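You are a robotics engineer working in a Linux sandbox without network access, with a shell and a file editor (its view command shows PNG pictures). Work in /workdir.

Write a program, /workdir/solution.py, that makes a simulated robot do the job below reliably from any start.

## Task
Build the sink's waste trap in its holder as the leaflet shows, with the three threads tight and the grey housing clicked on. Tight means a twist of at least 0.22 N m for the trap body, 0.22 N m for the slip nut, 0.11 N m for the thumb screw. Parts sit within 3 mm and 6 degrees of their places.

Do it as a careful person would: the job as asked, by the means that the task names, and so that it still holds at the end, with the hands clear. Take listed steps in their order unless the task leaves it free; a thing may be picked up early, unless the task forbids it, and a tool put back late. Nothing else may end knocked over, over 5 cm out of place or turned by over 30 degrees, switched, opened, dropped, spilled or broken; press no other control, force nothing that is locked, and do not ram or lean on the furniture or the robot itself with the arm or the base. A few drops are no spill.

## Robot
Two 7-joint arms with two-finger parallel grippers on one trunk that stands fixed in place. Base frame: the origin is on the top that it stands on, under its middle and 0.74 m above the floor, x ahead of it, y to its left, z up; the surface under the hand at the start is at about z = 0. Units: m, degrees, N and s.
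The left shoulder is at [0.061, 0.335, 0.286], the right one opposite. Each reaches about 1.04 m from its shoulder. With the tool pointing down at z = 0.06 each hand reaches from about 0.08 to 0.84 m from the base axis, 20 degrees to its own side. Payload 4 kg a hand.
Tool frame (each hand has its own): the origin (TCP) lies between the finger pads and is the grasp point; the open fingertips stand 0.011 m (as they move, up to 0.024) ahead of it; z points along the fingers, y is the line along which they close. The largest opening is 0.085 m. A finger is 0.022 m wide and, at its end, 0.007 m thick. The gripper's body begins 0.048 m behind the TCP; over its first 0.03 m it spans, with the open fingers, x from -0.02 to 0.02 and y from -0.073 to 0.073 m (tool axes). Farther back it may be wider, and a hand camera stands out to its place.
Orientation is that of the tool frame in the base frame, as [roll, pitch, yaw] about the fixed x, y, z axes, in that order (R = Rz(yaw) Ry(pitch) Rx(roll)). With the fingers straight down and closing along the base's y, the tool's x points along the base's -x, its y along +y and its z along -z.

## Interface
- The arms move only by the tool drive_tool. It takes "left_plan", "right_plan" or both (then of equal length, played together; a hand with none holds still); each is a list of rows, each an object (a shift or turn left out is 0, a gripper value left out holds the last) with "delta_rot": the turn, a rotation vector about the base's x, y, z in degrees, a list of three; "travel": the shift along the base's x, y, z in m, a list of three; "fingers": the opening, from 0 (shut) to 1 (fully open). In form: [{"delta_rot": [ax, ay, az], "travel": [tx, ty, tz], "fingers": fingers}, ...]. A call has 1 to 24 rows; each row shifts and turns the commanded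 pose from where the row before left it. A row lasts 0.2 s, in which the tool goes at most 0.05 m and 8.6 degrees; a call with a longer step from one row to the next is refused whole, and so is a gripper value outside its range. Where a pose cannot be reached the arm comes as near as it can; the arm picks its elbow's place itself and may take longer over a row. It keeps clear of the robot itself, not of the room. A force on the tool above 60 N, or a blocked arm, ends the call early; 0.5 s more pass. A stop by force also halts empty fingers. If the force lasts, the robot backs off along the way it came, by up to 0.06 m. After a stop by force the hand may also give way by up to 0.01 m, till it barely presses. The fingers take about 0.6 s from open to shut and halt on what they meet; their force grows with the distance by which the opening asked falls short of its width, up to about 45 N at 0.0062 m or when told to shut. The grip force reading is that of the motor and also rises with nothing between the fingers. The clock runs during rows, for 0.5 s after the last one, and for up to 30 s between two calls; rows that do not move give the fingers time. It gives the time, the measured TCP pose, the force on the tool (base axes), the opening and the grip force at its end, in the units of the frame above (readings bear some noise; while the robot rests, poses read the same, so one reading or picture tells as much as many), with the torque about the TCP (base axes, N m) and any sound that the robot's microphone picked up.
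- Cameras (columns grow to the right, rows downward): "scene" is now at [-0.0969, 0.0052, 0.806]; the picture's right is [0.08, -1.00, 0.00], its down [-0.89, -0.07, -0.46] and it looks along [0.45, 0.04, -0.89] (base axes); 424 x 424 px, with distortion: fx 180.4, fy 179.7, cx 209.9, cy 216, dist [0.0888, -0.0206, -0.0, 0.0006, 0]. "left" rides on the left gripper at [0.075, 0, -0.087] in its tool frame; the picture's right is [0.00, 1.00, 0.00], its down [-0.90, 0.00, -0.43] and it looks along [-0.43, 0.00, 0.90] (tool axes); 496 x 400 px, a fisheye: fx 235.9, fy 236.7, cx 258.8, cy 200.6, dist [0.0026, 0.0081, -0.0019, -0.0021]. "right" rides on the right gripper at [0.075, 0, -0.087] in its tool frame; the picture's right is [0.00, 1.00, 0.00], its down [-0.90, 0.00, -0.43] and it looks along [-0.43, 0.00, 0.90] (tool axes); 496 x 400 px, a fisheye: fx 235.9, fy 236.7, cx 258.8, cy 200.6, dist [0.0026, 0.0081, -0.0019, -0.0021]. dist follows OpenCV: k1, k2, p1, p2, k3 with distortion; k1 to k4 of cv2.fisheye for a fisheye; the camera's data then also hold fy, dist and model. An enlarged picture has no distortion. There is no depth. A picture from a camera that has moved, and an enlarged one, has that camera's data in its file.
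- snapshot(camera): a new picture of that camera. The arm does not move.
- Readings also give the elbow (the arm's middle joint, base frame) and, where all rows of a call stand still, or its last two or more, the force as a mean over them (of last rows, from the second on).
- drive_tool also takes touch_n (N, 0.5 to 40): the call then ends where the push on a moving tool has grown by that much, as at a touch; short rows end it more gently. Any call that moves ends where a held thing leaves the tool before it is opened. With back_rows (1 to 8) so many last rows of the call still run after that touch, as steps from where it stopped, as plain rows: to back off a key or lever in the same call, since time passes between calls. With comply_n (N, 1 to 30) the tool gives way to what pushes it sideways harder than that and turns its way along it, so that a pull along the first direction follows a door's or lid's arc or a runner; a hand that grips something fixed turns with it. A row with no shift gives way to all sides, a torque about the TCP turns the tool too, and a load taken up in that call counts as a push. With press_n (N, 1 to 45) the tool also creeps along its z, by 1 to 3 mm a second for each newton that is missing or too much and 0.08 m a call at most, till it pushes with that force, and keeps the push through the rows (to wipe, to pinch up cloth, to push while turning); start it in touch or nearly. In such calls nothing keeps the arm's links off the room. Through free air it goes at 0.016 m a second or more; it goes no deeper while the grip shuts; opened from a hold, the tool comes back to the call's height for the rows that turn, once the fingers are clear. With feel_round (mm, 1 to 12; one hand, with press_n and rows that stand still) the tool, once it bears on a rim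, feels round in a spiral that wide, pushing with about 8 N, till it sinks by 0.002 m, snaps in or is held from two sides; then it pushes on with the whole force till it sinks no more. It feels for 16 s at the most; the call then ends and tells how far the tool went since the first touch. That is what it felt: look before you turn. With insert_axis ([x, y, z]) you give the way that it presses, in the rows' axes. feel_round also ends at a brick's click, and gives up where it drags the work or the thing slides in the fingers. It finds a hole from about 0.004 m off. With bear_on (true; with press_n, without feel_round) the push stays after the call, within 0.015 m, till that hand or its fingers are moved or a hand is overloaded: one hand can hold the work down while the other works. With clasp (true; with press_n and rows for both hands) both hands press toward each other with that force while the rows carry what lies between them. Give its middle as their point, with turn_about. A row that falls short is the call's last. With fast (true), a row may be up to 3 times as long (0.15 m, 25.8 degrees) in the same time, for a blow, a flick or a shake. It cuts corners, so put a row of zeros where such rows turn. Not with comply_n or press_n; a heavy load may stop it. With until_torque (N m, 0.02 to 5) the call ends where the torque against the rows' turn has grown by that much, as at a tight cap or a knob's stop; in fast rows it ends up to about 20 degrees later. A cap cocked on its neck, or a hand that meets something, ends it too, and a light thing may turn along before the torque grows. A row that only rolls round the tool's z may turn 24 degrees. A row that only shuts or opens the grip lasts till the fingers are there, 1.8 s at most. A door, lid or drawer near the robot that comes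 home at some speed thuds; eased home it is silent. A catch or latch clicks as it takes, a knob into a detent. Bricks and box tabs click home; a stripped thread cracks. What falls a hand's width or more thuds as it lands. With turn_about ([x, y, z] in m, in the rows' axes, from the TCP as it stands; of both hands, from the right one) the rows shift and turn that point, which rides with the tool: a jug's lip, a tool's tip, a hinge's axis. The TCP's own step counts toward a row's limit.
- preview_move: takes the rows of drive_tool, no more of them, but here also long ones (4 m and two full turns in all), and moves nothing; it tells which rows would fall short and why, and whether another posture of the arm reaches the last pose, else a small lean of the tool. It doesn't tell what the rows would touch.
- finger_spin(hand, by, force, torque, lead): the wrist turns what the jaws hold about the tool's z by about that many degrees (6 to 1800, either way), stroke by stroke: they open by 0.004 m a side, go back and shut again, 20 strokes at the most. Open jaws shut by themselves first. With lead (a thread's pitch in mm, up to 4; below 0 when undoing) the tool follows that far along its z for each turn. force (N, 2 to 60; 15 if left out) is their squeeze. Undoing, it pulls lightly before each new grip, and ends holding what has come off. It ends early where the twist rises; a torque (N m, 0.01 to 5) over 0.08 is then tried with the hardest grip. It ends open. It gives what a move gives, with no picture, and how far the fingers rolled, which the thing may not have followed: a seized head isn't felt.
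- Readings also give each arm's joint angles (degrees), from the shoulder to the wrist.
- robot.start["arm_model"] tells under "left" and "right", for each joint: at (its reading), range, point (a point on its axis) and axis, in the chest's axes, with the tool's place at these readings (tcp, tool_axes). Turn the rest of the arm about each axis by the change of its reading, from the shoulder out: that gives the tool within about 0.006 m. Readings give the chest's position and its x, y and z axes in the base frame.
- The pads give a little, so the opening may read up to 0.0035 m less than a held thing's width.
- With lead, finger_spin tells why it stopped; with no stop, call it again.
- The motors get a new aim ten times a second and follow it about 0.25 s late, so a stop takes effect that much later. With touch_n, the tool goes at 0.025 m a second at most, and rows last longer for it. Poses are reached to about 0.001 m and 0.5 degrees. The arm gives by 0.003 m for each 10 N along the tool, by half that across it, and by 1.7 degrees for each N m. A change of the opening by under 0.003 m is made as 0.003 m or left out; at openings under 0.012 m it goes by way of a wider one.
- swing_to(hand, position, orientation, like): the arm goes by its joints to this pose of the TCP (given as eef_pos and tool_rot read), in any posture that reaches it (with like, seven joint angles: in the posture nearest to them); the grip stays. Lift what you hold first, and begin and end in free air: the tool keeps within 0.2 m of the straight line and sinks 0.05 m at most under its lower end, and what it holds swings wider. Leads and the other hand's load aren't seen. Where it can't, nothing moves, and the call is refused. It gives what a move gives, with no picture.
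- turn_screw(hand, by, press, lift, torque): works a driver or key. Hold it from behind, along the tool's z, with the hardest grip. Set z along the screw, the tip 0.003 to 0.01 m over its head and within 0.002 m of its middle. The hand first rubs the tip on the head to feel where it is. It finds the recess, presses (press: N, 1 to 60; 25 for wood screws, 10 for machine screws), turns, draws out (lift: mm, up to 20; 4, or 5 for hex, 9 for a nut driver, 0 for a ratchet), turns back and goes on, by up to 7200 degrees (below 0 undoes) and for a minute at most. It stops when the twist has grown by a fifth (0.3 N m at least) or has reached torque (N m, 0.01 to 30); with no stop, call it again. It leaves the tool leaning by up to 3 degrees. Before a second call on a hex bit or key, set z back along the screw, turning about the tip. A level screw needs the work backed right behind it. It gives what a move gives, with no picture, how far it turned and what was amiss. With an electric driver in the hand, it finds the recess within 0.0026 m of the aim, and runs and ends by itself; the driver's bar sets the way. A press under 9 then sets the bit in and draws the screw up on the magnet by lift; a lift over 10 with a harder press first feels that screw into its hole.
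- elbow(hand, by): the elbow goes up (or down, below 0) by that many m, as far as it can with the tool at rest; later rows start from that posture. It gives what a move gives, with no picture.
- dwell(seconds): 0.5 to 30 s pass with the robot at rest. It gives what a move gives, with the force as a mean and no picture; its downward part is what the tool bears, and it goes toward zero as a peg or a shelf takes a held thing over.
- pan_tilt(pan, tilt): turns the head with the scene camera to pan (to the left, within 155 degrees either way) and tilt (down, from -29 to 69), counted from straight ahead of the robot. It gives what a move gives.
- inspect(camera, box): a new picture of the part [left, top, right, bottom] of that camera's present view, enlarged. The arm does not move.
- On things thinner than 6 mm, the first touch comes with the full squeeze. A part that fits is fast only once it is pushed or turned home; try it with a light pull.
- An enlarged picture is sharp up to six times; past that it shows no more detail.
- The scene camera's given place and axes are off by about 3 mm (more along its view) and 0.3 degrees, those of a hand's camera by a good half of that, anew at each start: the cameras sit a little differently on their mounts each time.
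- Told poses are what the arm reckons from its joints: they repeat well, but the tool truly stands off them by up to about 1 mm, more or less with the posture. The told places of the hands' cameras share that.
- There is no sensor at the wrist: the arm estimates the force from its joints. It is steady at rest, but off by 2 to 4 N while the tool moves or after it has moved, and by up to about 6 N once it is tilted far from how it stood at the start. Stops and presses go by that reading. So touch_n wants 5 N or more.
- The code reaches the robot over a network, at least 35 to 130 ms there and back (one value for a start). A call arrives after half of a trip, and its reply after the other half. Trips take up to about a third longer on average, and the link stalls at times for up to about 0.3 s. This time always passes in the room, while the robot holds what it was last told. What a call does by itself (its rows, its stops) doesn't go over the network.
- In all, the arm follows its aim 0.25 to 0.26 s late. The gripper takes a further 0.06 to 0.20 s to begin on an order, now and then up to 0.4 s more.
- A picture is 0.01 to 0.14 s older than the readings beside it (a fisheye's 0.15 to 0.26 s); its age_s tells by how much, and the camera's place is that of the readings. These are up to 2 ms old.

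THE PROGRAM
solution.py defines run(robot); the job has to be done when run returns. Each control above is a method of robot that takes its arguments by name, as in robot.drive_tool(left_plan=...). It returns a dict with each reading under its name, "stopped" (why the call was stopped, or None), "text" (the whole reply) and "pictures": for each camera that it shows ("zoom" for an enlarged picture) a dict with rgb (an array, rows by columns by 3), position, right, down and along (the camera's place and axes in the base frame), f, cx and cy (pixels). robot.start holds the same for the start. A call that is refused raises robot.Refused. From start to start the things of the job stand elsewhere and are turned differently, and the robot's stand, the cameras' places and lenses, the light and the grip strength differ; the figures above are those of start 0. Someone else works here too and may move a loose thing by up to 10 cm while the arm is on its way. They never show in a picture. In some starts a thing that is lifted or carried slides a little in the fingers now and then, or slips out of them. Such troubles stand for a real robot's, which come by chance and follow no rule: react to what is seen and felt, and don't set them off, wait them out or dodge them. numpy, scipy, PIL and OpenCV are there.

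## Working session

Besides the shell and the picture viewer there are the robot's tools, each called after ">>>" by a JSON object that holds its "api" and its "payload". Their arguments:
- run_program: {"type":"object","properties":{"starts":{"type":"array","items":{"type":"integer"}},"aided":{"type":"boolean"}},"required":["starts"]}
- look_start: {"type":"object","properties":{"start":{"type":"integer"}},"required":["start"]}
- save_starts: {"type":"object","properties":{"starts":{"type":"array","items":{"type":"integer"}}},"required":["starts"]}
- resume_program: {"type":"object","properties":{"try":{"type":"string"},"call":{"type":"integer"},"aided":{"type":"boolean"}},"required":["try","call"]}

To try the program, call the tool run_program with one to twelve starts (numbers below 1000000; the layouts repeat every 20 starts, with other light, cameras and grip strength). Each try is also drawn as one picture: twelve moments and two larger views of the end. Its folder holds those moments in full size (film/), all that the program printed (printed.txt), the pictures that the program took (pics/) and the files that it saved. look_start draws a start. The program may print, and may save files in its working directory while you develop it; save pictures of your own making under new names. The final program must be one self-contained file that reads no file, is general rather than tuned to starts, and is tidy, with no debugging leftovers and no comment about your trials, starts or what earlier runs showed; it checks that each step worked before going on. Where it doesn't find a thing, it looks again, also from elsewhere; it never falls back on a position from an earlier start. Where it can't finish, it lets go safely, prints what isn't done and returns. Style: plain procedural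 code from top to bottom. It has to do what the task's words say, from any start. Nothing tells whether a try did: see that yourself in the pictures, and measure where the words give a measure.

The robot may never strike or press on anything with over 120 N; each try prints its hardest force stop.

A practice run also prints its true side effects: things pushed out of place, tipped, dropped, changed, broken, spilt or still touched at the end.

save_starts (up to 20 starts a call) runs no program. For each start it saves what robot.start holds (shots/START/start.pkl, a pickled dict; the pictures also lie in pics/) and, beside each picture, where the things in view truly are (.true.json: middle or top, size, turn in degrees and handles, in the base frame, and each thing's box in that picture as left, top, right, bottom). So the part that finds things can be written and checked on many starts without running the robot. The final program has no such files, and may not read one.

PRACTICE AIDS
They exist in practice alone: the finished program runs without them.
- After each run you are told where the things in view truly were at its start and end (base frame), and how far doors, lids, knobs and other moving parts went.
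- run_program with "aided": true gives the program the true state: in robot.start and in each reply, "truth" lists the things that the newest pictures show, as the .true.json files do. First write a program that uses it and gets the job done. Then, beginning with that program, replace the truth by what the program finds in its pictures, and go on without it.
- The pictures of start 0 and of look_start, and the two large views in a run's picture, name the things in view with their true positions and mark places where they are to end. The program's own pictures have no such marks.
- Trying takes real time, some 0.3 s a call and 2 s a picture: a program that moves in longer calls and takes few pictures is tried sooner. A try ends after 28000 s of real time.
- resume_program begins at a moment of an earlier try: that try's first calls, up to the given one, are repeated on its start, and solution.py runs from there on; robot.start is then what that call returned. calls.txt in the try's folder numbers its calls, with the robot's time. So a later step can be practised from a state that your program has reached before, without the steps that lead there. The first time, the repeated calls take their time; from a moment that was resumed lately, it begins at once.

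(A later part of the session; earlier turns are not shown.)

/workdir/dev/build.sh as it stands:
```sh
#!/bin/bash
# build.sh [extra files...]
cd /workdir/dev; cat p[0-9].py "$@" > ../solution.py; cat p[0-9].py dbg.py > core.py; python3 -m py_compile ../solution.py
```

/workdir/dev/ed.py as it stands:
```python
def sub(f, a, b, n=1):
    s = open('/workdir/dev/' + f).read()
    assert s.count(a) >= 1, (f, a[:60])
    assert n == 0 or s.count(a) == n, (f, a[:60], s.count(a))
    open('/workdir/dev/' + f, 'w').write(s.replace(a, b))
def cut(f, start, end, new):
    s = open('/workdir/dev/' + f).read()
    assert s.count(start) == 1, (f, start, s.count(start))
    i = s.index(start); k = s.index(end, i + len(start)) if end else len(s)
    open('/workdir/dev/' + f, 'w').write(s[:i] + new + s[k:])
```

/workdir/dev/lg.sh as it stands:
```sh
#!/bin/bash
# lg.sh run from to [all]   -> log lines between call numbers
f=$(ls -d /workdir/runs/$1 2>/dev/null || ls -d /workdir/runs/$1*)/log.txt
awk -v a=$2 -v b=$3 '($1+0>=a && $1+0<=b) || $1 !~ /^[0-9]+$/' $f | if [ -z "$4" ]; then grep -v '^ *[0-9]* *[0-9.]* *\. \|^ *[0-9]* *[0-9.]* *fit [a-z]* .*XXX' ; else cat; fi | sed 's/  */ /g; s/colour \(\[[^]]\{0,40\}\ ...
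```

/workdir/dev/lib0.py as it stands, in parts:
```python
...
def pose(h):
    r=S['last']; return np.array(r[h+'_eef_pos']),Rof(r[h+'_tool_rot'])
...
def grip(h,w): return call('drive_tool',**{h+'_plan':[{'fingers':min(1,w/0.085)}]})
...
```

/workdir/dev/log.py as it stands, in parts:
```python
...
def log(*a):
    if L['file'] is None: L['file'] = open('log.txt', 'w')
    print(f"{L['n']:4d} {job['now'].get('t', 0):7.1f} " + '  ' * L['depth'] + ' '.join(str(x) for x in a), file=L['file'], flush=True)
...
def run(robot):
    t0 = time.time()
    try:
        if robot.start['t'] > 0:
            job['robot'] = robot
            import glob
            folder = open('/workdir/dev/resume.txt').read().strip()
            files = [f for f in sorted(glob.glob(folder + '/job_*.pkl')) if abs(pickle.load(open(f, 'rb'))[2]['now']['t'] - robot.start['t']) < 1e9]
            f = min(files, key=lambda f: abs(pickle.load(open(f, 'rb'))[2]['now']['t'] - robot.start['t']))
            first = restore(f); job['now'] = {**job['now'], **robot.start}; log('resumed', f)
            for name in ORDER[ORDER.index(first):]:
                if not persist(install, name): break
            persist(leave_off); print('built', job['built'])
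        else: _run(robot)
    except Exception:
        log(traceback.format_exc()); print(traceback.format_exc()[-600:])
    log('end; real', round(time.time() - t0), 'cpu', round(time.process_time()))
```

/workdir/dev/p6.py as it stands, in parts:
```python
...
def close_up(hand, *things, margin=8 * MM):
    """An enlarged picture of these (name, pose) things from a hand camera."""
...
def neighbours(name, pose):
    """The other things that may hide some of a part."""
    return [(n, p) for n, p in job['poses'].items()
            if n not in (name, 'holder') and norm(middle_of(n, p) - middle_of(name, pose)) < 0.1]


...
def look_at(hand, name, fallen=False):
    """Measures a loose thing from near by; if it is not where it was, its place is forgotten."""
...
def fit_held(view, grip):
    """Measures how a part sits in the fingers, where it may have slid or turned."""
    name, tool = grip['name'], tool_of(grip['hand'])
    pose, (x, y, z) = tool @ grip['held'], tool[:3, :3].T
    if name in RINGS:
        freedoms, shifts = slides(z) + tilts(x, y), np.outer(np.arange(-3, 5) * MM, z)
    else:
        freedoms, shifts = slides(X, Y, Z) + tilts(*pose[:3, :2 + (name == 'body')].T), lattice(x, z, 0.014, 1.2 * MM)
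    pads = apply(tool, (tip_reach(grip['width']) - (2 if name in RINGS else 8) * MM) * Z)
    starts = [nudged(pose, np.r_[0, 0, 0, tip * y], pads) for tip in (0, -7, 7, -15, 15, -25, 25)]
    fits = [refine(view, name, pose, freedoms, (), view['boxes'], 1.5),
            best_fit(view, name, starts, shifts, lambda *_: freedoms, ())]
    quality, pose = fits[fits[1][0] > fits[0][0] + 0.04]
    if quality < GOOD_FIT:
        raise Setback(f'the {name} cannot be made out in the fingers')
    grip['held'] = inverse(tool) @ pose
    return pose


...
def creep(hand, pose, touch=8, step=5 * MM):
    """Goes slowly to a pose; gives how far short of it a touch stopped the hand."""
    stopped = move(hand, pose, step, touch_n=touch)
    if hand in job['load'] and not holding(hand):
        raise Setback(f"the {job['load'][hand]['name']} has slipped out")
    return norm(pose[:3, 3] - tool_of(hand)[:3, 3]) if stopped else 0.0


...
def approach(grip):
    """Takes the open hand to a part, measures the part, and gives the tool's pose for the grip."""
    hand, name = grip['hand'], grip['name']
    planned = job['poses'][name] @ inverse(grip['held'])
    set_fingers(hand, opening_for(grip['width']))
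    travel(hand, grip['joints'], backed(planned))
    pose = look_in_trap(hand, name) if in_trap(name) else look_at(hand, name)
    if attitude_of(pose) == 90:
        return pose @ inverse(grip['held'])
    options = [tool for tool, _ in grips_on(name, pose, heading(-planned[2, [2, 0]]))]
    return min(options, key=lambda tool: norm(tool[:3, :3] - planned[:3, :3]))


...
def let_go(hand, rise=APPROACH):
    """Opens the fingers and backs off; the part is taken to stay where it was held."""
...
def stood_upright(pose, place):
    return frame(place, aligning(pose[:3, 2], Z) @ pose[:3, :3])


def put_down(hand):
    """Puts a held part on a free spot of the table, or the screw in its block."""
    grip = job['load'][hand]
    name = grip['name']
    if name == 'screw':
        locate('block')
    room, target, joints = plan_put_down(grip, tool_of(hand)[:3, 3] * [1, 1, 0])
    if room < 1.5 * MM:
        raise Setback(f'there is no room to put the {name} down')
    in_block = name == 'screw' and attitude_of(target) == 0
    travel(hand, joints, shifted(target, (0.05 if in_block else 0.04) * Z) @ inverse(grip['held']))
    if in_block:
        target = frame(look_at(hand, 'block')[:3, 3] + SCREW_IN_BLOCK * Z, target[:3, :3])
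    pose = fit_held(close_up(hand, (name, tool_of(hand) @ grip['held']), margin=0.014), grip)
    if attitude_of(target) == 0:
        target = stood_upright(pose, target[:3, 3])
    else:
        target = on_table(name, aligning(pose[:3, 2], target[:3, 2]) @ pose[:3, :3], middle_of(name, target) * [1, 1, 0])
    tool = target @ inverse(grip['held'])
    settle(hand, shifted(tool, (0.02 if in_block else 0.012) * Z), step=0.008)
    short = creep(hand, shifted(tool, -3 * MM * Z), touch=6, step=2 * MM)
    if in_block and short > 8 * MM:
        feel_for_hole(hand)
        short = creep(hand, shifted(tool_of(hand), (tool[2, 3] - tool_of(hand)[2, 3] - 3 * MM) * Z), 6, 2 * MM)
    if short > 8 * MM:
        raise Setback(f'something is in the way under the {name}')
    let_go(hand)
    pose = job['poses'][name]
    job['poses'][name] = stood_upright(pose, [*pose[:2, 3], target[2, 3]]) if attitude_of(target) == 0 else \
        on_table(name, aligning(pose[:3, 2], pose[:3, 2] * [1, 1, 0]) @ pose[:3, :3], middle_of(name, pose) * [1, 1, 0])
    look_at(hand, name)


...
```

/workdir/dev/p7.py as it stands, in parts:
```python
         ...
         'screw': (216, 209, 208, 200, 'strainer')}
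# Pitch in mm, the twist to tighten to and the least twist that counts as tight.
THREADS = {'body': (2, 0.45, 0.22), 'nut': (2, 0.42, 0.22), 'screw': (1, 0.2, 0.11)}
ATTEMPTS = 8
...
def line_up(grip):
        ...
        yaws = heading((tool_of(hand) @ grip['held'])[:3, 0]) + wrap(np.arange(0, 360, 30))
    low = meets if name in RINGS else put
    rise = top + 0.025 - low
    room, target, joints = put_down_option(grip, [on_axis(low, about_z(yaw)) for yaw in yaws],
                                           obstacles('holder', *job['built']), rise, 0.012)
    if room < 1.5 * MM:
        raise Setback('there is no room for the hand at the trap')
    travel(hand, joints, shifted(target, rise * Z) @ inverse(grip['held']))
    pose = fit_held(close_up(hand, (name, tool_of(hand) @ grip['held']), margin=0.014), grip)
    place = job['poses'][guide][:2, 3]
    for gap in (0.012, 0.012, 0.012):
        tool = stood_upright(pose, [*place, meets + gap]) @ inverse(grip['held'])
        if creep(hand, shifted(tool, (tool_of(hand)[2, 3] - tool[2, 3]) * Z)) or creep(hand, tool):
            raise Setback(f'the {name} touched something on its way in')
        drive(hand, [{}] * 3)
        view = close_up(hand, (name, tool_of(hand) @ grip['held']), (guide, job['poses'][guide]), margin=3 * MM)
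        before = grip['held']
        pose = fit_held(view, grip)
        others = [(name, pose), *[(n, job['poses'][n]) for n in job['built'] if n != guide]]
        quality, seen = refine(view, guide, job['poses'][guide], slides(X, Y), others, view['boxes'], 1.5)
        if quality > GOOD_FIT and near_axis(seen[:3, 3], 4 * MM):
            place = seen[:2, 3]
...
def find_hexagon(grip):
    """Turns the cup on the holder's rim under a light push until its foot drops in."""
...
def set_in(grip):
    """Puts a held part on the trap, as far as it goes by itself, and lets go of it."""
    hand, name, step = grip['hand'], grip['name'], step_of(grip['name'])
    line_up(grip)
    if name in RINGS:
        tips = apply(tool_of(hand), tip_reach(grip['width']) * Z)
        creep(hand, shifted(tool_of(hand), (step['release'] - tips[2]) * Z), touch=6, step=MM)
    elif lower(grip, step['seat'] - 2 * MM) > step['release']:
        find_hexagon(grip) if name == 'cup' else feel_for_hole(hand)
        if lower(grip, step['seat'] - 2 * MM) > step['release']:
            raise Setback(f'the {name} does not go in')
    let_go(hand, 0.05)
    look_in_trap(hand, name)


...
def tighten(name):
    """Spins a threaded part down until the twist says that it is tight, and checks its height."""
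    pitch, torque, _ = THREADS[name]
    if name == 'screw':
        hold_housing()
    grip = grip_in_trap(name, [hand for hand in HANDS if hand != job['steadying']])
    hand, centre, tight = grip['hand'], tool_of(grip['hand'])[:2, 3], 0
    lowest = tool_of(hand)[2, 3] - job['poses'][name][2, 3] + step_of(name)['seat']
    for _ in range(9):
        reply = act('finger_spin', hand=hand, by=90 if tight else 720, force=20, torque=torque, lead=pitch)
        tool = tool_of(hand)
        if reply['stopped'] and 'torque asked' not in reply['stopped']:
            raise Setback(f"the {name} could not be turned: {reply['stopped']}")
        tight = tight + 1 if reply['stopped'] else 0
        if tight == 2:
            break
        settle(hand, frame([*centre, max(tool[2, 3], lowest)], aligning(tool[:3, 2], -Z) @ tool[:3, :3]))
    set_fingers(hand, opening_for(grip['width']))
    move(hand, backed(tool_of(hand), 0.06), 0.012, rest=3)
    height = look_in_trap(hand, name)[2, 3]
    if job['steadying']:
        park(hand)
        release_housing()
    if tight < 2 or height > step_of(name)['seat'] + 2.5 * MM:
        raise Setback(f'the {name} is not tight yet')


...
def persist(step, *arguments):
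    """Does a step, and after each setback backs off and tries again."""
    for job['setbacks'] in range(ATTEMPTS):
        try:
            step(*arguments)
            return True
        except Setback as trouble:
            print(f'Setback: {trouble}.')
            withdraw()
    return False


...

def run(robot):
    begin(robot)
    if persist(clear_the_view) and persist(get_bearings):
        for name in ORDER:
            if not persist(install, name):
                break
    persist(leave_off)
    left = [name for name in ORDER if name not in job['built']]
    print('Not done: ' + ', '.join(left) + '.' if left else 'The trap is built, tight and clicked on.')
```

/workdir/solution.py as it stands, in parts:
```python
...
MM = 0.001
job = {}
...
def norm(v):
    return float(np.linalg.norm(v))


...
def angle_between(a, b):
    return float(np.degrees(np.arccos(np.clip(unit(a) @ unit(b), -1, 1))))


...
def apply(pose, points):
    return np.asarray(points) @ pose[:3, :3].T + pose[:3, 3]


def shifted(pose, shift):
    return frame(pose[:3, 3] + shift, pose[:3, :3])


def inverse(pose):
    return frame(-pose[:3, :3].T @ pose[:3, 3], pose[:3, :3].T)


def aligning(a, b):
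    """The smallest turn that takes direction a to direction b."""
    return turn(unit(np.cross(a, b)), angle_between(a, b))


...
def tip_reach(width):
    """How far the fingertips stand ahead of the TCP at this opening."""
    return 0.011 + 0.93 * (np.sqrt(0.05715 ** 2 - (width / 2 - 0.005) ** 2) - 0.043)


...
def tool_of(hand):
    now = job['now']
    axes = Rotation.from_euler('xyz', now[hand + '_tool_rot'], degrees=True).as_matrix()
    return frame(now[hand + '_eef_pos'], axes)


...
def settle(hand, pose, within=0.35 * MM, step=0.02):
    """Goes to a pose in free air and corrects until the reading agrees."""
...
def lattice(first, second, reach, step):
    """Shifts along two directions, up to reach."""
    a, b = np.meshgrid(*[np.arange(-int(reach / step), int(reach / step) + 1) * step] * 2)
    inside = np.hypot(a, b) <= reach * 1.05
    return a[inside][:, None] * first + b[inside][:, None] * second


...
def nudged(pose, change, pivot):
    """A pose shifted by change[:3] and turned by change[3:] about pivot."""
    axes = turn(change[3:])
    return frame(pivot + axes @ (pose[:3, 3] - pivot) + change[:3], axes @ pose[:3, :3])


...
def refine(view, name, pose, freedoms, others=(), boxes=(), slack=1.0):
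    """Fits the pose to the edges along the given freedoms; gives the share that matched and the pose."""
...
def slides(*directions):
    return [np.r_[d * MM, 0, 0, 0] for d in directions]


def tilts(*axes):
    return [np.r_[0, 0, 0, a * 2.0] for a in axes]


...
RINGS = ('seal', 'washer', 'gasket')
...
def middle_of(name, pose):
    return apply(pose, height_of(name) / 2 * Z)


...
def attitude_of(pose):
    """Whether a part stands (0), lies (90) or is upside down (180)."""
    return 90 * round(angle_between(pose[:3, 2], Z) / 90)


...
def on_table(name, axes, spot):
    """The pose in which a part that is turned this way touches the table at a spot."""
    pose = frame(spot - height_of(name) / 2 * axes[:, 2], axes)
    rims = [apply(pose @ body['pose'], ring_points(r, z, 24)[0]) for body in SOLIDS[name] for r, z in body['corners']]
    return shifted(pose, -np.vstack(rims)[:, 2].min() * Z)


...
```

```bash
cd /workdir/dev; cat > /tmp/e.py <<'E'
import sys; sys.path.insert(0,'/workdir/dev')
from ed import *
sub('p6.py', '''    return [(n, p) for n, p in job['poses'].items()
            if n not in (name, 'holder') and norm(middle_of(n, p) - middle_of(name, pose)) < 0.1]
''', '''    held = [(grip['name'], tool_of(hand) @ grip['held']) for hand, grip in job['load'].items()]
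    return [(n, p) for n, p in [*job['poses'].items(), *held]
            if n not in (name, 'holder') and norm(middle_of(n, p) - middle_of(name, pose)) < 0.1]
''')
cut('p6.py', '''    if name in RINGS:
        freedoms, shifts = slides(z)''', '''    fits = [refine(view, name, pose, freedoms, (), view['boxes'], 1.5),''', '''    tips = (0, -7, 7, -15, 15, -25, 25)
    if name in RINGS:
        freedoms, shifts = slides(z) + tilts(x, y), np.outer(np.arange(-3, 5) * MM, z)
    elif name == 'screw' and angle_between(pose[:3, 3] - view['pose'][:3, 3], -pose[:3, 2]) < 20:
        # Seen end-on, the small head tells neither its tilt nor its distance.
        freedoms, shifts, tips = slides(X, Y), lattice(X, Y, 8 * MM, 1.2 * MM), (0,)
    else:
        freedoms = slides(X, Y, Z) + tilts(*pose[:3, :2 + (name == 'body')].T)
        shifts = lattice(x, z, 0.014, 1.2 * MM)
    pads = apply(tool, (tip_reach(grip['width']) - (2 if name in RINGS else 8) * MM) * Z)
    starts = [nudged(pose, np.r_[0, 0, 0, tip * y], pads) for tip in tips]
''')
cut('p6.py', '''    pose = fit_held(close_up(hand, (name, tool_of(hand) @ grip['held']), margin=0.014), grip)
    if attitude_of(target) == 0:''', '''    tool = target @ inverse(grip['held'])
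    settle(hand, shifted(tool, (0.02''', '''    pose = fit_held(close_up(hand, (name, tool_of(hand) @ grip['held']), margin=0.014), grip)
    if attitude_of(target) == 0:
        target = stood_upright(pose, target[:3, 3])
    else:
        target = laid_down(name, pose, target[:3, 2], middle_of(name, target))
''')
cut('p6.py', '''    job['poses'][name] = stood_upright(pose, [*pose[:2, 3], target[2, 3]]) if''', '''    look_at(hand, name)


def feel_for_hole''', '''    if attitude_of(target) == 0:
        job['poses'][name] = stood_upright(pose, [*pose[:2, 3], target[2, 3]])
    else:
        job['poses'][name] = laid_down(name, pose, pose[:3, 2] * [1, 1, 0], middle_of(name, pose))
''')
sub('p6.py', '''def put_down(hand):''', '''def laid_down(name, pose, axis, middle):
    return on_table(name, aligning(pose[:3, 2], axis) @ pose[:3, :3], middle * [1, 1, 0])


def put_down(hand):''')
sub('p7.py', '''# Pitch in mm, the twist to tighten to and the least twist that counts as tight.
THREADS = {'body': (2, 0.45, 0.22), 'nut': (2, 0.42, 0.22), 'screw': (1, 0.2, 0.11)}''', '''# Pitch in mm, and the twist to tighten to in N m: about twice the least that counts as tight.
THREADS = {'body': (2, 0.45), 'nut': (2, 0.42), 'screw': (1, 0.2)}''')
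sub('p7.py', "pitch, torque, _ = THREADS[name]", "pitch, torque = THREADS[name]")
sub('p7.py', '''        find_hexagon(grip) if name == 'cup' else feel_for_hole(hand)
''', '''        if name == 'cup':
            find_hexagon(grip)
        else:
            feel_for_hole(hand)
''')
sub('p7.py', '''    for job['setbacks'] in range(ATTEMPTS):
        try:
''', '''    for attempt in range(ATTEMPTS):
        job['setbacks'] = attempt
        try:
''')
sub('p7.py', '''def run(robot):''', '''def set_down_here():
    """Lowers what is still held until it bears on something, and lets go of it there."""
    for hand in list(job['load']):
        tool = tool_of(hand)
        creep(hand, shifted(tool, -tool[2, 3] * Z), touch=6)
        let_go(hand)


def run(robot):''')
sub('p7.py', '''    persist(leave_off)
''', '''    if not persist(leave_off):
        persist(set_down_here)
''')
E
python /tmp/e.py && ./build.sh log.py && python -c "import ast;ast.parse(open('/workdir/solution.py').read())"; W=200 ./lg.sh 040 623 999
```

```text
 623 1297.6 > lower screw left lean 0 w 20.2 room 7.6 
 624 1300.3 < lower 204.3 
 624 1300.3 > let_go left 
 626 1303.4 > look_in_trap left screw
 627 1303.4 fit screw q=0.83 [347.6 150.6 205.0] tilt 0.0 yaw 0 | TRUE [349.0 150.0 226.0] tilt 0 yaw -62.0 z [205.0 246.0] err [-1.4 0.6 -0.5]
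 627 1303.4 < look_in_trap [347.6 150.6 205.0] tilt 0.0 yaw 0 col [0.54, 0.55, 0.56, 0.57, 0.55, 0.59, 0.57
 627 1303.4 > tighten screw
 627 1303.4 > hold_housing 
 640 1324.3 > grip_in_trap screw 
 644 1334.0 > look_in_trap right screw
 645 1334.0 fit screw q=0.82 [347.6 149.6 205.0] tilt 0.0 yaw 0 | TRUE [348.0 150.0 226.0] tilt 0 yaw -63.0 z [205.0 246.0] err [-0.4 -0.4 -0.5]
 645 1334.0 < look_in_trap [347.6 149.6 205.0] tilt 0.0 yaw 0 col [0.67, 0.64, 0.67, 0.68, 0.65, 0.73, 0.73
 669 1560.2 > look_in_trap right screw
 670 1560.2 fit screw q=0.84 [347.5 149.5 199.0] tilt 0.0 yaw 0 | TRUE [348.0 150.0 220.0] tilt 0 yaw -107.0 z [199.0 240.0] err [-0.5 -0.5 -0.5]
 670 1560.2 < look_in_trap [347.5 149.5 199.0] tilt 0.0 yaw 0 col [0.61, 0.6, 0.59, 0.65, 0.67, 0.7, 0.73, 
 672 1567.5 > release_housing 
 674 1570.2 > leave_off 
 675 1573.7 end; real 603 cpu 20
```

>>> {"api": "run_program", "payload": {"starts": [3,4,5,6,7,8], "aided": true}}

```text
start 3: the program ran to its end; ended at 2128 s after 957 calls; force stops 0; side effects: trap gasket on the floor; picture: runs/041_start3/film.png
truly, at the start (base frame, m): trap cup middle [0.237, -0.078, 0.031], turned 62.0 degrees; cup seal middle [0.225, 0.107, 0.011], turned -90.0 degrees; dip tube middle [0.222, -0.235, 0.03], turned -8.0 degrees; inlet pipe middle [0.119, 0.221, 0.048], turned -156.0 degrees; pipe washer middle [0.31, 0.107, 0.012], turned -90.0 degrees; waste gasket middle [0.395, 0.108, 0.011], turned -90.0 degrees; waste strainer middle [0.195, 0.321, 0.006], turned -61.0 degrees; trap body middle [0.349, -0.217, 0.025], turned -106.0 degrees; slip nut middle [0.597, 0.273, 0.012], turned -34.0 degrees; waste housing middle [0.404, 0.262, 0.023], turned -142.0 degrees; thumb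 screw middle [0.386, 0.023, 0.01], turned -122.0 degrees; trap leaflet middle [0.595, 0.004, 0.133], turned -90.0 degrees; screw block middle [0.288, 0.265, 0.011], turned -90.0 degrees; seal rest middle [0.31, 0.107, 0.005], turned -90.0 degrees; soap grate middle [0.378, -0.355, 0.007], turned -86.0 degrees; short flask middle [0.438, -0.435, 0.04], turned -90.0 degrees
truly, at the end (base frame, m): trap cup middle [0.313, -0.267, 0.029], turned 79.0 degrees; inlet pipe middle [0.414, -0.288, 0.028], turned -104.0 degrees; waste strainer middle [0.195, 0.321, 0.006], turned -61.0 degrees; trap body middle [0.368, -0.295, 0.025], turned -101.0 degrees; slip nut middle [0.409, -0.287, 0.029], turned -101.0 degrees; waste housing middle [0.465, -0.3, 0.029], turned -104.0 degrees; thumb screw middle [0.386, 0.023, 0.01], turned -122.0 degrees; bamboo tray middle [0.308, 0.75, 0.018], turned -90.0 degrees; stone stand middle [0.323, -0.632, 0.011], turned -90.0 degrees; black collar middle [0.258, -0.435, 0.013], turned -90.0 degrees; tall flask middle [0.438, -0.835, 0.055], turned -90.0 degrees; bristle head middle [0.443, -0.735, 0.023], turned -90.0 degrees; long pump tube middle [0.408, -0.964, 0.07], turned -90.0 degrees; neck seal middle [0.343, -0.445, 0.005], turned -90.0 degrees; soap block middle [0.443, -0.535, 0.014], turned -6.0 degrees
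Setback: the hand did not get to its place.
Setback: the washer sits too high.
Setback: the arm was stopped: stopped (left hand): the held thing left the tool; the commanded pose is now the measured one.
Setback: the gasket is not to be seen on the trap.
Setback: the gasket is nowhere to be seen.
Setback: the gasket is nowhere to be seen.
Setback: the gasket is nowhere to be seen.
Setback: the gasket is nowhere to be seen.
Setback: the gasket is nowhere to be seen.
Setback: the gasket is nowhere to be seen.
Not done: gasket, strainer, screw.

start 4: the program ran to its end; ended at 1280 s after 604 calls; force stops 0; side effects: none; picture: runs/041_start4/film.png
truly, at the start (base frame, m): trap cup middle [0.075, -0.167, 0.031], turned 141.0 degrees; cup seal middle [0.24, 0.031, 0.011], turned -89.0 degrees; dip tube middle [0.22, -0.198, 0.03], turned 54.0 degrees; inlet pipe middle [0.254, 0.102, 0.048], turned 1.0 degrees; pipe washer middle [0.325, 0.033, 0.012], turned -89.0 degrees; waste gasket middle [0.41, 0.034, 0.011], turned -89.0 degrees; waste strainer middle [0.007, 0.117, 0.006], turned -80.0 degrees; trap body middle [0.39, -0.095, 0.026], turned 158.0 degrees; slip nut middle [0.156, -0.035, 0.012], turned -4.0 degrees; waste housing middle [0.398, 0.258, 0.023], turned -28.0 degrees; thumb screw middle [0.37, 0.156, 0.01], turned 129.0 degrees; trap leaflet middle [0.573, -0.015, 0.133], turned -89.0 degrees; seal rest middle [0.325, 0.033, 0.005], turned -89.0 degrees; soap grate middle [0.328, -0.405, 0.007], turned -86.0 degrees; short flask middle [0.388, -0.485, 0.04], turned -90.0 degrees; screw block middle [0.238, 0.215, 0.011], turned -90.0 degrees
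truly, at the end (base frame, m): trap cup middle [0.298, -0.1, 0.043], turned 148.0 degrees; cup seal middle [0.299, -0.1, 0.059], turned -89.0 degrees; dip tube middle [0.298, -0.101, 0.067], turned 53.0 degrees; inlet pipe middle [0.299, -0.1, 0.145], turned 0.0 degrees; pipe washer middle [0.298, -0.1, 0.146], turned -92.0 degrees; waste gasket middle [0.298, -0.1, 0.219], turned -88.0 degrees; waste strainer middle [0.299, -0.1, 0.219], turned -80.0 degrees; trap body middle [0.298, -0.117, 0.102], turned -92.0 degrees; slip nut middle [0.298, -0.1, 0.141], turned -27.0 degrees; waste housing middle [0.299, -0.1, 0.198], turned -28.0 degrees; thumb screw middle [0.238, 0.216, 0.027], turned -61.0 degrees; bamboo tray middle [0.258, 0.7, 0.018], turned -90.0 degrees; stone stand middle [0.273, -0.682, 0.011], turned -90.0 degrees; bristle head middle [0.393, -0.785, 0.023], turned -90.0 degrees; neck seal middle [0.293, -0.495, 0.005], turned -90.0 degrees; soap block middle [0.393, -0.585, 0.014], turned -6.0 degrees
Setback: the screw is not where it was seen.
Setback: the screw is not where it was seen.
Setback: the screw is not where it was seen.
Setback: the screw is not where it was seen.
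Setback: the screw is not where it was seen.
Setback: no hand can get at the screw.
Setback: the screw is not where it was seen.
Setback: the screw is not where it was seen.
Not done: screw.

start 5: the program ran to its end; ended at 1675 s after 736 calls; force stops 0; side effects: none; picture: runs/041_start5/film.png
truly, at the start (base frame, m): trap cup middle [0.19, -0.104, 0.031], turned -75.0 degrees; cup seal middle [0.181, 0.244, 0.011], turned -93.0 degrees; dip tube middle [0.045, 0.107, 0.03], turned -121.0 degrees; inlet pipe middle [0.051, 0.453, 0.048], turned 153.0 degrees; pipe washer middle [0.266, 0.239, 0.012], turned -93.0 degrees; waste gasket middle [0.351, 0.235, 0.011], turned -93.0 degrees; waste strainer middle [0.124, 0.037, 0.006], turned -92.0 degrees; trap body middle [0.333, -0.029, 0.025], turned 112.0 degrees; slip nut middle [0.132, 0.133, 0.012], turned 114.0 degrees; waste housing middle [0.209, 0.319, 0.023], turned 89.0 degrees; thumb screw middle [0.091, 0.248, 0.01], turned 132.0 degrees; trap leaflet middle [0.511, 0.108, 0.133], turned -88.0 degrees; seal rest middle [0.266, 0.239, 0.005], turned -93.0 degrees; screw block middle [0.188, 0.415, 0.011], turned -90.0 degrees; soap grate middle [0.278, -0.205, 0.007], turned -86.0 degrees; short flask middle [0.338, -0.285, 0.04], turned -90.0 degrees
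truly, at the end (base frame, m): trap cup middle [0.248, 0.1, 0.043], turned -32.0 degrees; cup seal middle [0.248, 0.1, 0.059], turned -98.0 degrees; inlet pipe middle [0.248, 0.101, 0.145], turned 149.0 degrees; waste gasket middle [0.248, 0.1, 0.219], turned -95.0 degrees; waste strainer middle [0.248, 0.1, 0.219], turned -92.0 degrees; trap body middle [0.246, 0.084, 0.102], turned -97.0 degrees; slip nut middle [0.248, 0.1, 0.141], turned 88.0 degrees; waste housing middle [0.248, 0.101, 0.198], turned 88.0 degrees; thumb screw middle [0.188, 0.415, 0.027], turned -52.0 degrees; long pump tube middle [0.308, -0.814, 0.07], turned -90.0 degrees; short pump tube middle [0.308, -0.866, 0.085], turned -90.0 degrees; tall flask middle [0.338, -0.685, 0.055], turned -90.0 degrees; pump block middle [0.308, -0.84, 0.047], turned -90.0 degrees; bristle head middle [0.343, -0.585, 0.023], turned -90.0 degrees; bamboo tray middle [0.208, 0.9, 0.018], turned -90.0 degrees; stone stand middle [0.223, -0.482, 0.011], turned -90.0 degrees
Setback: the nut is not to be seen on the trap.
Setback: the nut is not to be seen on the trap.
Setback: the nut is not to be seen on the trap.
Setback: the fingers did not get hold of the screw.
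Setback: the screw is not where it was seen.
Setback: the screw is not where it was seen.
Setback: the screw is not where it was seen.
Setback: the screw is not where it was seen.
Setback: the screw is not where it was seen.
Setback: the screw is not where it was seen.
Setback: the screw is not where it was seen.
Not done: screw.

start 6: the program ran to its end; ended at 1228 s after 577 calls; force stops 0; side effects: trap screw on the floor; picture: runs/041_start6/film.png
truly, at the start (base frame, m): trap cup middle [0.384, -0.265, 0.031], turned 75.0 degrees; cup seal middle [0.246, 0.157, 0.011], turned -106.0 degrees; dip tube middle [0.453, 0.024, 0.03], turned -72.0 degrees; inlet pipe middle [0.168, 0.057, 0.048], turned 155.0 degrees; pipe washer middle [0.328, 0.134, 0.012], turned -106.0 degrees; waste gasket middle [0.41, 0.111, 0.011], turned -106.0 degrees; waste strainer middle [0.083, 0.122, 0.006], turned 8.0 degrees; trap body middle [0.285, -0.033, 0.028], turned 35.0 degrees; slip nut middle [0.184, -0.156, 0.012], turned 72.0 degrees; waste housing middle [0.397, 0.275, 0.023], turned 12.0 degrees; thumb screw middle [0.264, 0.331, 0.01], turned -156.0 degrees; soap grate middle [0.378, -0.355, 0.007], turned -86.0 degrees; trap leaflet middle [0.613, 0.054, 0.133], turned -89.0 degrees; screw block middle [0.288, 0.265, 0.011], turned -90.0 degrees; seal rest middle [0.328, 0.134, 0.005], turned -106.0 degrees; short flask middle [0.438, -0.435, 0.04], turned -90.0 degrees
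truly, at the end (base frame, m): trap cup middle [0.348, -0.05, 0.043], turned 90.0 degrees; cup seal middle [0.348, -0.05, 0.059], turned -104.0 degrees; dip tube middle [0.348, -0.05, 0.067], turned -71.0 degrees; inlet pipe middle [0.348, -0.05, 0.145], turned 155.0 degrees; pipe washer middle [0.349, -0.05, 0.146], turned -110.0 degrees; waste gasket middle [0.347, -0.05, 0.219], turned -101.0 degrees; waste strainer middle [-0.015, 0.1, 0.006], turned 4.0 degrees; trap body middle [0.348, -0.067, 0.102], turned -91.0 degrees; slip nut middle [0.348, -0.05, 0.141], turned 54.0 degrees; waste housing middle [0.348, -0.05, 0.198], turned 12.0 degrees; thumb screw middle [0.019, 0.745, -0.719], turned 144.0 degrees; bamboo tray middle [0.308, 0.75, 0.018], turned -90.0 degrees; stone stand middle [0.323, -0.632, 0.011], turned -90.0 degrees; black collar middle [0.258, -0.435, 0.013], turned -90.0 degrees; tall flask middle [0.438, -0.835, 0.055], turned -90.0 degrees; bristle head middle [0.443, -0.735, 0.023], turned -90.0 degrees
Setback: the gasket sits too high.
Setback: the gasket could not be lifted.
Setback: the fingers did not get hold of the strainer.
Setback: the block is not where it was seen.
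Setback: the block is not where it was seen.
Setback: the block is not where it was seen.
Setback: there is no clear way for the arm.
Setback: there is no clear way for the arm.
Setback: there is no clear way for the arm.
Setback: there is no clear way for the arm.
Setback: there is no clear way for the arm.
Setback: there is no clear way for the arm.
Setback: there is no clear way for the arm.
Setback: there is no clear way for the arm.
Setback: there is no clear way for the arm.
Setback: there is no clear way for the arm.
Setback: there is no clear way for the arm.
Setback: there is no clear way for the arm.
Setback: there is no clear way for the arm.
Not done: screw.

start 7: the program ran to its end; ended at 905 s after 457 calls; force stops 0; side effects: none; picture: runs/041_start7/film.png
truly, at the start (base frame, m): trap cup middle [0.244, 0.009, 0.031], turned 47.0 degrees; cup seal middle [0.29, 0.271, 0.011], turned -101.0 degrees; dip tube middle [0.475, 0.157, 0.03], turned 108.0 degrees; inlet pipe middle [0.229, 0.097, 0.048], turned 114.0 degrees; pipe washer middle [0.373, 0.254, 0.012], turned -101.0 degrees; waste gasket middle [0.457, 0.237, 0.011], turned -101.0 degrees; waste strainer middle [0.158, 0.426, 0.006], turned 103.0 degrees; trap body middle [0.415, -0.035, 0.025], turned 66.0 degrees; slip nut middle [0.383, 0.392, 0.012], turned -174.0 degrees; waste housing middle [0.178, 0.294, 0.023], turned 179.0 degrees; thumb screw middle [0.2, 0.152, 0.01], turned 7.0 degrees; screw block middle [0.288, 0.465, 0.011], turned -90.0 degrees; soap grate middle [0.378, -0.155, 0.007], turned -86.0 degrees; black pump head middle [0.264, -0.16, 0.009], turned -90.0 degrees; seal rest middle [0.373, 0.254, 0.005], turned -101.0 degrees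; trap leaflet middle [0.622, 0.21, 0.133], turned -90.0 degrees
truly, at the end (base frame, m): trap cup middle [0.348, 0.15, 0.043], turned 28.0 degrees; dip tube middle [0.348, 0.15, 0.067], turned 103.0 degrees; inlet pipe middle [0.489, -0.092, 0.016], turned 27.0 degrees; pipe washer middle [0.128, -0.11, 0.003], turned 41.0 degrees; waste gasket middle [0.442, 0.237, 0.011], turned -91.0 degrees; waste strainer middle [0.158, 0.426, 0.006], turned 103.0 degrees; trap body middle [0.347, 0.133, 0.102], turned -95.0 degrees; slip nut middle [0.383, 0.392, 0.012], turned -174.0 degrees; waste housing middle [0.178, 0.294, 0.023], turned 179.0 degrees; thumb screw middle [0.2, 0.152, 0.01], turned 7.0 degrees; long pump tube middle [0.408, -0.764, 0.07], turned -90.0 degrees; short pump tube middle [0.408, -0.816, 0.085], turned -90.0 degrees; pump block middle [0.408, -0.79, 0.047], turned -90.0 degrees; tall flask middle [0.438, -0.635, 0.055], turned -90.0 degrees; screw block middle [0.288, 0.465, 0.011], turned -90.0 degrees; bamboo tray middle [0.308, 0.95, 0.018], turned -90.0 degrees
Setback: the washer sits too high.
Setback: the washer cannot be made out in the fingers.
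Setback: the fingers did not get hold of the washer.
Setback: the washer could not be lifted.
Setback: something is under the fingertips.
Setback: the washer cannot be made out in the fingers.
Setback: the washer cannot be made out in the fingers.
Setback: the washer cannot be made out in the fingers.
Setback: the washer cannot be made out in the fingers.
Setback: something is in the way under the washer.
Setback: the hand did not get to its place.
Setback: something is in the way under the washer.
Setback: the washer cannot be made out in the fingers.
Setback: the arm was stopped: stopped (left hand): the held thing left the tool; the commanded pose is now the measured one.
Not done: washer, nut, housing, gasket, strainer, screw.

start 8: the program ran to its end; ended at 1525 s after 639 calls; force stops 0; side effects: none; picture: runs/041_start8/film.png
truly, at the start (base frame, m): trap cup middle [0.388, -0.333, 0.031], turned -18.0 degrees; cup seal middle [0.26, -0.022, 0.011], turned -96.0 degrees; dip tube middle [0.182, 0.019, 0.03], turned 5.0 degrees; inlet pipe middle [0.41, -0.108, 0.048], turned -109.0 degrees; pipe washer middle [0.345, -0.031, 0.012], turned -96.0 degrees; waste gasket middle [0.429, -0.04, 0.011], turned -96.0 degrees; waste strainer middle [0.196, 0.253, 0.006], turned 95.0 degrees; trap body middle [0.439, -0.218, 0.025], turned -76.0 degrees; slip nut middle [0.357, 0.056, 0.012], turned -80.0 degrees; waste housing middle [0.388, 0.219, 0.023], turned -114.0 degrees; thumb screw middle [0.072, 0.068, 0.01], turned 0.0 degrees; trap leaflet middle [0.617, -0.127, 0.133], turned -90.0 degrees; screw block middle [0.288, 0.165, 0.011], turned -90.0 degrees; seal rest middle [0.345, -0.031, 0.005], turned -96.0 degrees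; soap grate middle [0.378, -0.455, 0.007], turned -86.0 degrees
truly, at the end (base frame, m): trap cup middle [0.348, -0.15, 0.043], turned -30.0 degrees; cup seal middle [0.348, -0.15, 0.059], turned -96.0 degrees; dip tube middle [0.347, -0.151, 0.067], turned 5.0 degrees; inlet pipe middle [0.347, -0.151, 0.145], turned -104.0 degrees; pipe washer middle [0.348, -0.15, 0.146], turned -108.0 degrees; waste gasket middle [0.348, -0.15, 0.219], turned -95.0 degrees; waste strainer middle [0.347, -0.15, 0.218], turned 94.0 degrees; trap body middle [0.347, -0.167, 0.102], turned -93.0 degrees; slip nut middle [0.348, -0.15, 0.141], turned -101.0 degrees; waste housing middle [0.347, -0.151, 0.198], turned -105.0 degrees; thumb screw middle [0.347, -0.151, 0.22], turned 135.0 degrees; bamboo tray middle [0.308, 0.65, 0.018], turned -90.0 degrees; stone stand middle [0.323, -0.732, 0.011], turned -90.0 degrees; black collar middle [0.258, -0.535, 0.013], turned -90.0 degrees; neck seal middle [0.343, -0.545, 0.005], turned -90.0 degrees; black pump head middle [0.265, -0.46, 0.009], turned -90.0 degrees
Setback: the seal sits too high.
Setback: the fingers did not get hold of the seal.
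The trap is built, tight and clicked on.
```

```bash
cd /workdir/dev; cat > sb.sh <<'E'
#!/bin/bash
# sb.sh run -> setbacks and installs with call numbers
grep -E '^ *[0-9]+ +[0-9.]+ (> install|  !! install|!! |.*STOP stopped|end;)' $(ls -d /workdir/runs/$1 2>/dev/null || ls -d /workdir/runs/$1*)/log.txt | sed 's/  */ /g; s/ \[[0-9., -]*\]$//; s/> install /@/; s/!! install: /!!/' | cut -c1-110 | awk '{$2=""; printf "%s;", $0} END {print ""}'
E
chmod +x sb.sh; for s in 3 4 5 6 7 8; do echo "== $s"; ./sb.sh 041_start$s; done
```

```text
== 3
55  @cup;76  . drive_ r 9r {'touch_n': 6} -> [348.7 -49.9 62.9] F[-0.5 1.8 3.6] w56.0 j7 104 STOP stopped in row;82  . drive_ r 4r {'touch_n': 6} -> [347.7 -49.7 51.9] F[0.8 2.7 3.7] w56.0 j7 78 STOP stopped in row 4;85  @seal;112  @tube;137  . drive_ l 22r {'touch_n': 6} -> [348.0 -49.7 103.2] F[-0.6 0.6 2.6] w31.5 j7 113 STOP stopped in r;140  @body;185  . drive_ l 10r {'touch_n': 6} -> [348.4 -49.7 153.4] F[-1.4 -0.1 1.5] w40.1 j7 -116 STOP stopped in;209  @pipe;239  @washer;270  !!the hand did not get to its place;272  @washer;282  . drive_ l 8r {'touch_n': 6} -> [298.9 -221.0 25.2] F[-0.6 -0.9 2.8] w7.2 j7 -46 STOP stopped in ro;300  . drive_ r 3r {'touch_n': 7} -> [326.2 -203.2 24.3] F[0.4 1.7 3.6] w14.8 j7 93 STOP stopped in row;316  !!the washer sits too high;318  @washer;346  @nut;371  . drive_ l 11r {'touch_n': 6} -> [346.5 -45.7 159.8] F[-0.5 0.3 2.7] w49.6 j7 -134 STOP stopped in;396  @housing;423  . drive_ l 12r {'touch_n': 6} -> [347.9 -49.3 219.2] F[-1.9 -1. 4.5] w57.6 j7 51 STOP stopped in ro;443  @gasket;446  . swing_ l -> [358.0 -24.4 278.6] F[ 0. -0.8 1. ] w16.3 j7 18 STOP stopped (left hand): the held th;446  !!the arm was stopped: stopped (left hand): the held thing left the tool; the commanded pose is now;448  @gasket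;479  !!the gasket is not to be seen on the trap;481  @gasket;560  !!the gasket is nowhere to be seen;560  @gasket;639  !!the gasket is nowhere to be seen;639  @gasket;718  !!the gasket is nowhere to be seen;718  @gasket;797  !!the gasket is nowhere to be seen;797  @gasket;876  !!the gasket is nowhere to be seen;876  @gasket;955  !!the gasket is nowhere to be seen;957  end; real 1011 cpu 94;
== 4
55  @cup;82  . drive_ l 9r {'touch_n': 6} -> [299.0 -99.7 61.8] F[-0.8 -0.1 -0.8] w56.8 j7 116 STOP stopped in ro;87  @seal;95  . drive_ l 3r {'touch_n': 7} -> [213.7 31.2 33.3] F[-0.5 1.1 0. ] w14.5 j7 26 STOP stopped in row 3;115  @tube;140  @body;167  . drive_ r 8r {'touch_n': 6} -> [318.3 -280.7 82.6] F[-1.7 -3.1 0.6] w40.0 j7 148 STOP stopped in r;202  . drive_ l 10r {'touch_n': 6} -> [299.3 -100.8 152.4] F[ 1.1 0.7 -0.9] w38.7 j7 9 STOP stopped in r;226  @pipe;256  @washer;292  @nut;315  . drive_ l 11r {'touch_n': 6} -> [298.9 -100.0 172.6] F[1.7 0.4 0.1] w50.0 j7 88 STOP stopped in ro;340  @housing;363  . drive_ l 12r {'touch_n': 6} -> [299.0 -99.2 219.7] F[-0.9 0.1 2.3] w57.5 j7 43 STOP stopped in ro;378  @gasket;387  . drive_ l 3r {'touch_n': 7} -> [390.6 55.1 33.4] F[-1.1 0.9 1.1] w16.8 j7 96 STOP stopped in row 3;404  @strainer;429  . drive_ r 8r {'touch_n': 6} -> [297.8 -99.8 233.3] F[-2.8 0.6 2.2] w58.7 j7 91 STOP stopped in row;432  @screw;454  . drive_ r 12r {'touch_n': 6} -> [244.5 200.5 49.9] F[-1.9 -1.3 1.2] w20.0 j7 -20 STOP stopped in r;457  !!the screw is not where it was seen;459  @screw;477  !!the screw is not where it was seen;479  @screw;498  !!the screw is not where it was seen;500  @screw;518  !!the screw is not where it was seen;520  @screw;539  !!the screw is not where it was seen;541  @screw;559  !!no hand can get at the screw;561  @screw;579  !!the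 screw is not where it was seen;581  @screw;600  !!the screw is not where it was seen;604  end; real 760 cpu 134;
== 5
58  @cup;84  . drive_ l 9r {'touch_n': 6} -> [248.0 100.3 62.2] F[-1.1 0.1 -1.1] w56.0 j7 112 STOP stopped in row;92  . drive_ l 2r {'touch_n': 6} -> [247.7 99.6 51.5] F[0.2 0.3 0.5] w56.0 j7 79 STOP stopped in row 2 (;95  @seal;121  @tube;148  @body;197  . drive_ l 10r {'touch_n': 6} -> [247.8 99.0 152.7] F[ 0. -0.9 0.2] w40.0 j7 94 STOP stopped in row;219  @pipe;241  . drive_ l 8r {'touch_n': 6} -> [170.9 538.4 84.2] F[-1.2 -3. 1.7] w31.3 j7 -11 STOP stopped in row;270  @washer;299  @nut;321  . drive_ r 11r {'touch_n': 6} -> [249.2 99.8 159.0] F[-0.2 0.7 0.9] w49.9 j7 83 STOP stopped in row;344  !!the nut is not to be seen on the trap;346  @nut;353  !!the nut is not to be seen on the trap;355  @nut;362  !!the nut is not to be seen on the trap;364  @nut;380  @housing;405  . drive_ r 13r {'touch_n': 6} -> [249.1 100.8 243.3] F[-0.6 1.8 0.9] w57.7 j7 99 STOP stopped in ro;406  . drive_ r 3r {'press_n': 8, 'feel_round': 4, 'insert_axis': [0, 0, -1]} -> [249.5 100.9 227.1] F[-;423  @gasket;449  @strainer;479  . drive_ r 8r {'touch_n': 6} -> [250.6 98.2 235.7] F[-0.2 1.3 1.7] w58.3 j7 101 STOP stopped in ro;482  @screw;496  !!the fingers did not get hold of the screw;498  @screw;563  . drive_ r 12r {'touch_n': 6} -> [203.0 400.0 65.5] F[1.5 4.2 5.2] w20.0 j7 -60 STOP stopped in ro;564  . drive_ r 3r {'press_n': 8, 'feel_round': 4, 'insert_axis': [0, 0, -1]} -> [199.6 401.9 49.5] F[1;568  !!the screw is not where it was seen;570  @screw;611  !!the screw is not where it was seen;613  @screw;636  !!the screw is not where it was seen;638  @screw;660  !!the screw is not where it was seen;662  @screw;684  !!the screw is not where it was seen;686  @screw;708  !!the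 screw is not where it was seen;710  @screw;732  !!the screw is not where it was seen;735  end; real 958 cpu 203;
== 6
56  @cup;80  . drive_ r 9r {'touch_n': 6} -> [348.8 -49.7 62.3] F[0.4 0.5 0.9] w56.8 j7 121 STOP stopped in row 4;88  . drive_ r 2r {'touch_n': 6} -> [347.7 -49.2 51.8] F[0.1 1.5 2. ] w56.8 j7 84 STOP stopped in row 2;91  @seal;118  @tube;149  @body;173  . drive_ r 8r {'touch_n': 6} -> [407.1 -208.9 40.0] F[0.6 0.7 1.2] w55.9 j7 -17 STOP stopped in row;232  . drive_ r 10r {'touch_n': 6} -> [348.2 -49.3 154.0] F[0.7 0.6 1.5] w39.9 j7 -71 STOP stopped in ro;253  @pipe;277  @washer;290  . drive_ l 3r {'touch_n': 7} -> [311.8 143.5 33.3] F[0.2 0. 4.3] w14.8 j7 83 STOP stopped in row 3;316  @nut;341  . drive_ l 12r {'touch_n': 6} -> [347.6 -50.1 158.9] F[1.8 1.7 2.2] w50.0 j7 111 STOP stopped in ro;367  @housing;407  @gasket;445  !!the gasket sits too high;447  @gasket;461  . drive_ r 2r -> [374.2 -49.6 252.3] F[ 0.4 0.4 -1.1] w0.0 j7 48 STOP stopped in row 2 (right hand;461  !!the gasket could not be lifted;463  @gasket;466  @strainer;475  !!the fingers did not get hold of the strainer;477  @strainer;480  @screw;501  !!the block is not where it was seen;501  @screw;517  !!the block is not where it was seen;517  @screw;533  !!the block is not where it was seen;533  @screw;572  !!there is no clear way for the arm;572  @screw;572  !!there is no clear way for the arm;572  @screw;572  !!there is no clear way for the arm;572  @screw;572  !!there is no clear way for the arm;572  @screw;572  !!there is no clear way for the arm;574  . drive_ l 24r {'touch_n': 6} -> [157.5 693.0 71.0] F[2.4 1.2 0.9] w19.6 j7 3 STOP stopped in row;576  end; real 705 cpu 72;
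== 7
57  @cup;80  . drive_ r 9r {'touch_n': 6} -> [348.6 149.9 62.6] F[2.1 1.1 3.2] w56.7 j7 88 STOP stopped in row 5;83  . drive_ r 5r {'touch_n': 6} -> [348.1 150.3 52.0] F[1.8 1.8 2.7] w56.7 j7 77 STOP stopped in row 5;86  @seal;116  @tube;141  @body;190  . drive_ r 10r {'touch_n': 6} -> [348.7 149.3 152.8] F[0.3 2.1 1.3] w39.9 j7 -52 STOP stopped in ro;207  @pipe;239  . drive_ l 3r {'touch_n': 6} -> [347.4 149.7 178.1] F[ 0.4 0. -0.6] w31.5 j7 117 STOP stopped in ro;242  @washer;266  !!the washer sits too high;268  @washer;291  . drive_ l 3r -> [361.4 124.5 226.4] F[ 2.3 -0.7 2.1] w0.0 j7 -72 STOP stopped in row 2 (left hand);292  !!the washer cannot be made out in the fingers;294  @washer;326  !!the fingers did not get hold of the washer;328  @washer;362  . drive_ l 7r -> [489.1 267.7 92.2] F[1. 0.7 0.1] w0.0 j7 140 STOP stopped in row 7 (left hand): th;362  !!the washer could not be lifted;364  @washer;395  . drive_ l 3r {'touch_n': 7} -> [468.5 282.9 29.2] F[1.5 0.3 1.9] w14.7 j7 134 STOP stopped in row;395  !!something is under the fingertips;397  @washer;414  !!the washer cannot be made out in the fingers;414  @washer;417  !!the washer cannot be made out in the fingers;417  @washer;420  !!the washer cannot be made out in the fingers;431  . drive_ l 9r {'touch_n': 6} -> [365.9 -20.8 27.3] F[1.6 1.5 0.9] w7.6 j7 158 STOP stopped in row 3;445  . drive_ l 9r {'touch_n': 6} -> [358.5 -15.6 27.2] F[-0.2 1.4 3.5] w7.6 j7 152 STOP stopped in row;453  . swing_ l -> [318.6 -76.4 80.1] F[-0.8 0.4 1.4] w0.0 j7 115 STOP stopped (left hand): the held thi;457  end; real 529 cpu 53;
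== 8
62  @cup;88  . drive_ r 9r {'touch_n': 6} -> [348.7 -149.3 61.7] F[-0.1 -1.5 3.3] w56.3 j7 58 STOP stopped in row;91  . drive_ r 4r {'touch_n': 6} -> [348.5 -149.6 51.9] F[ 0.9 -0.2 3.4] w56.3 j7 49 STOP stopped in row;94  @seal;128  !!the seal sits too high;130  @seal;137  !!the fingers did not get hold of the seal;139  @seal;142  @tube;172  @body;196  . drive_ r 8r {'touch_n': 6} -> [349.8 -310.2 81.8] F[ 0.2 -1.4 2.6] w31.4 j7 40 STOP stopped in ro;239  . drive_ r 8r {'touch_n': 6} -> [252.4 -358.7 85.4] F[ 1.7 -4. 4.1] w40.0 j7 -8 STOP stopped in row;263  . drive_ r 10r {'touch_n': 6} -> [347.9 -144.4 164.4] F[-0.3 -0.6 -0.1] w38.7 j7 53 STOP stopped in;265  . drive_ r 4r {'touch_n': 6} -> [347.6 -143.9 153.5] F[ 1.3 -0.7 3.2] w38.7 j7 52 STOP stopped in r;291  @pipe;320  @washer;358  . drive_ r 8r {'touch_n': 6} -> [362.3 -141.9 220.0] F[ 0.6 -1.6 4.3] w6.7 j7 124 STOP stopped in r;361  @nut;394  . drive_ l 11r {'touch_n': 6} -> [349.6 -148.7 172.7] F[-2.4 -0.7 1.2] w49.9 j7 77 STOP stopped in;418  @housing;440  . drive_ l 12r {'touch_n': 6} -> [349.0 -148.5 219.2] F[-2.7 1.3 1.9] w57.6 j7 45 STOP stopped in r;456  @gasket;488  @strainer;513  @screw;557  . drive_ r 12r {'touch_n': 6} -> [268.2 161.9 67.1] F[3.1 0.1 3.2] w19.5 j7 36 STOP stopped in row;558  . drive_ r 3r {'press_n': 8, 'feel_round': 4, 'insert_axis': [0, 0, -1]} -> [271.3 159.6 50.6] F[;584  . drive_ r 12r {'touch_n': 6} -> [347.3 -147.8 255.4] F[ 0.9 -2. 2.5] w19.5 j7 117 STOP stopped in;639  end; real 1160 cpu 56;
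```

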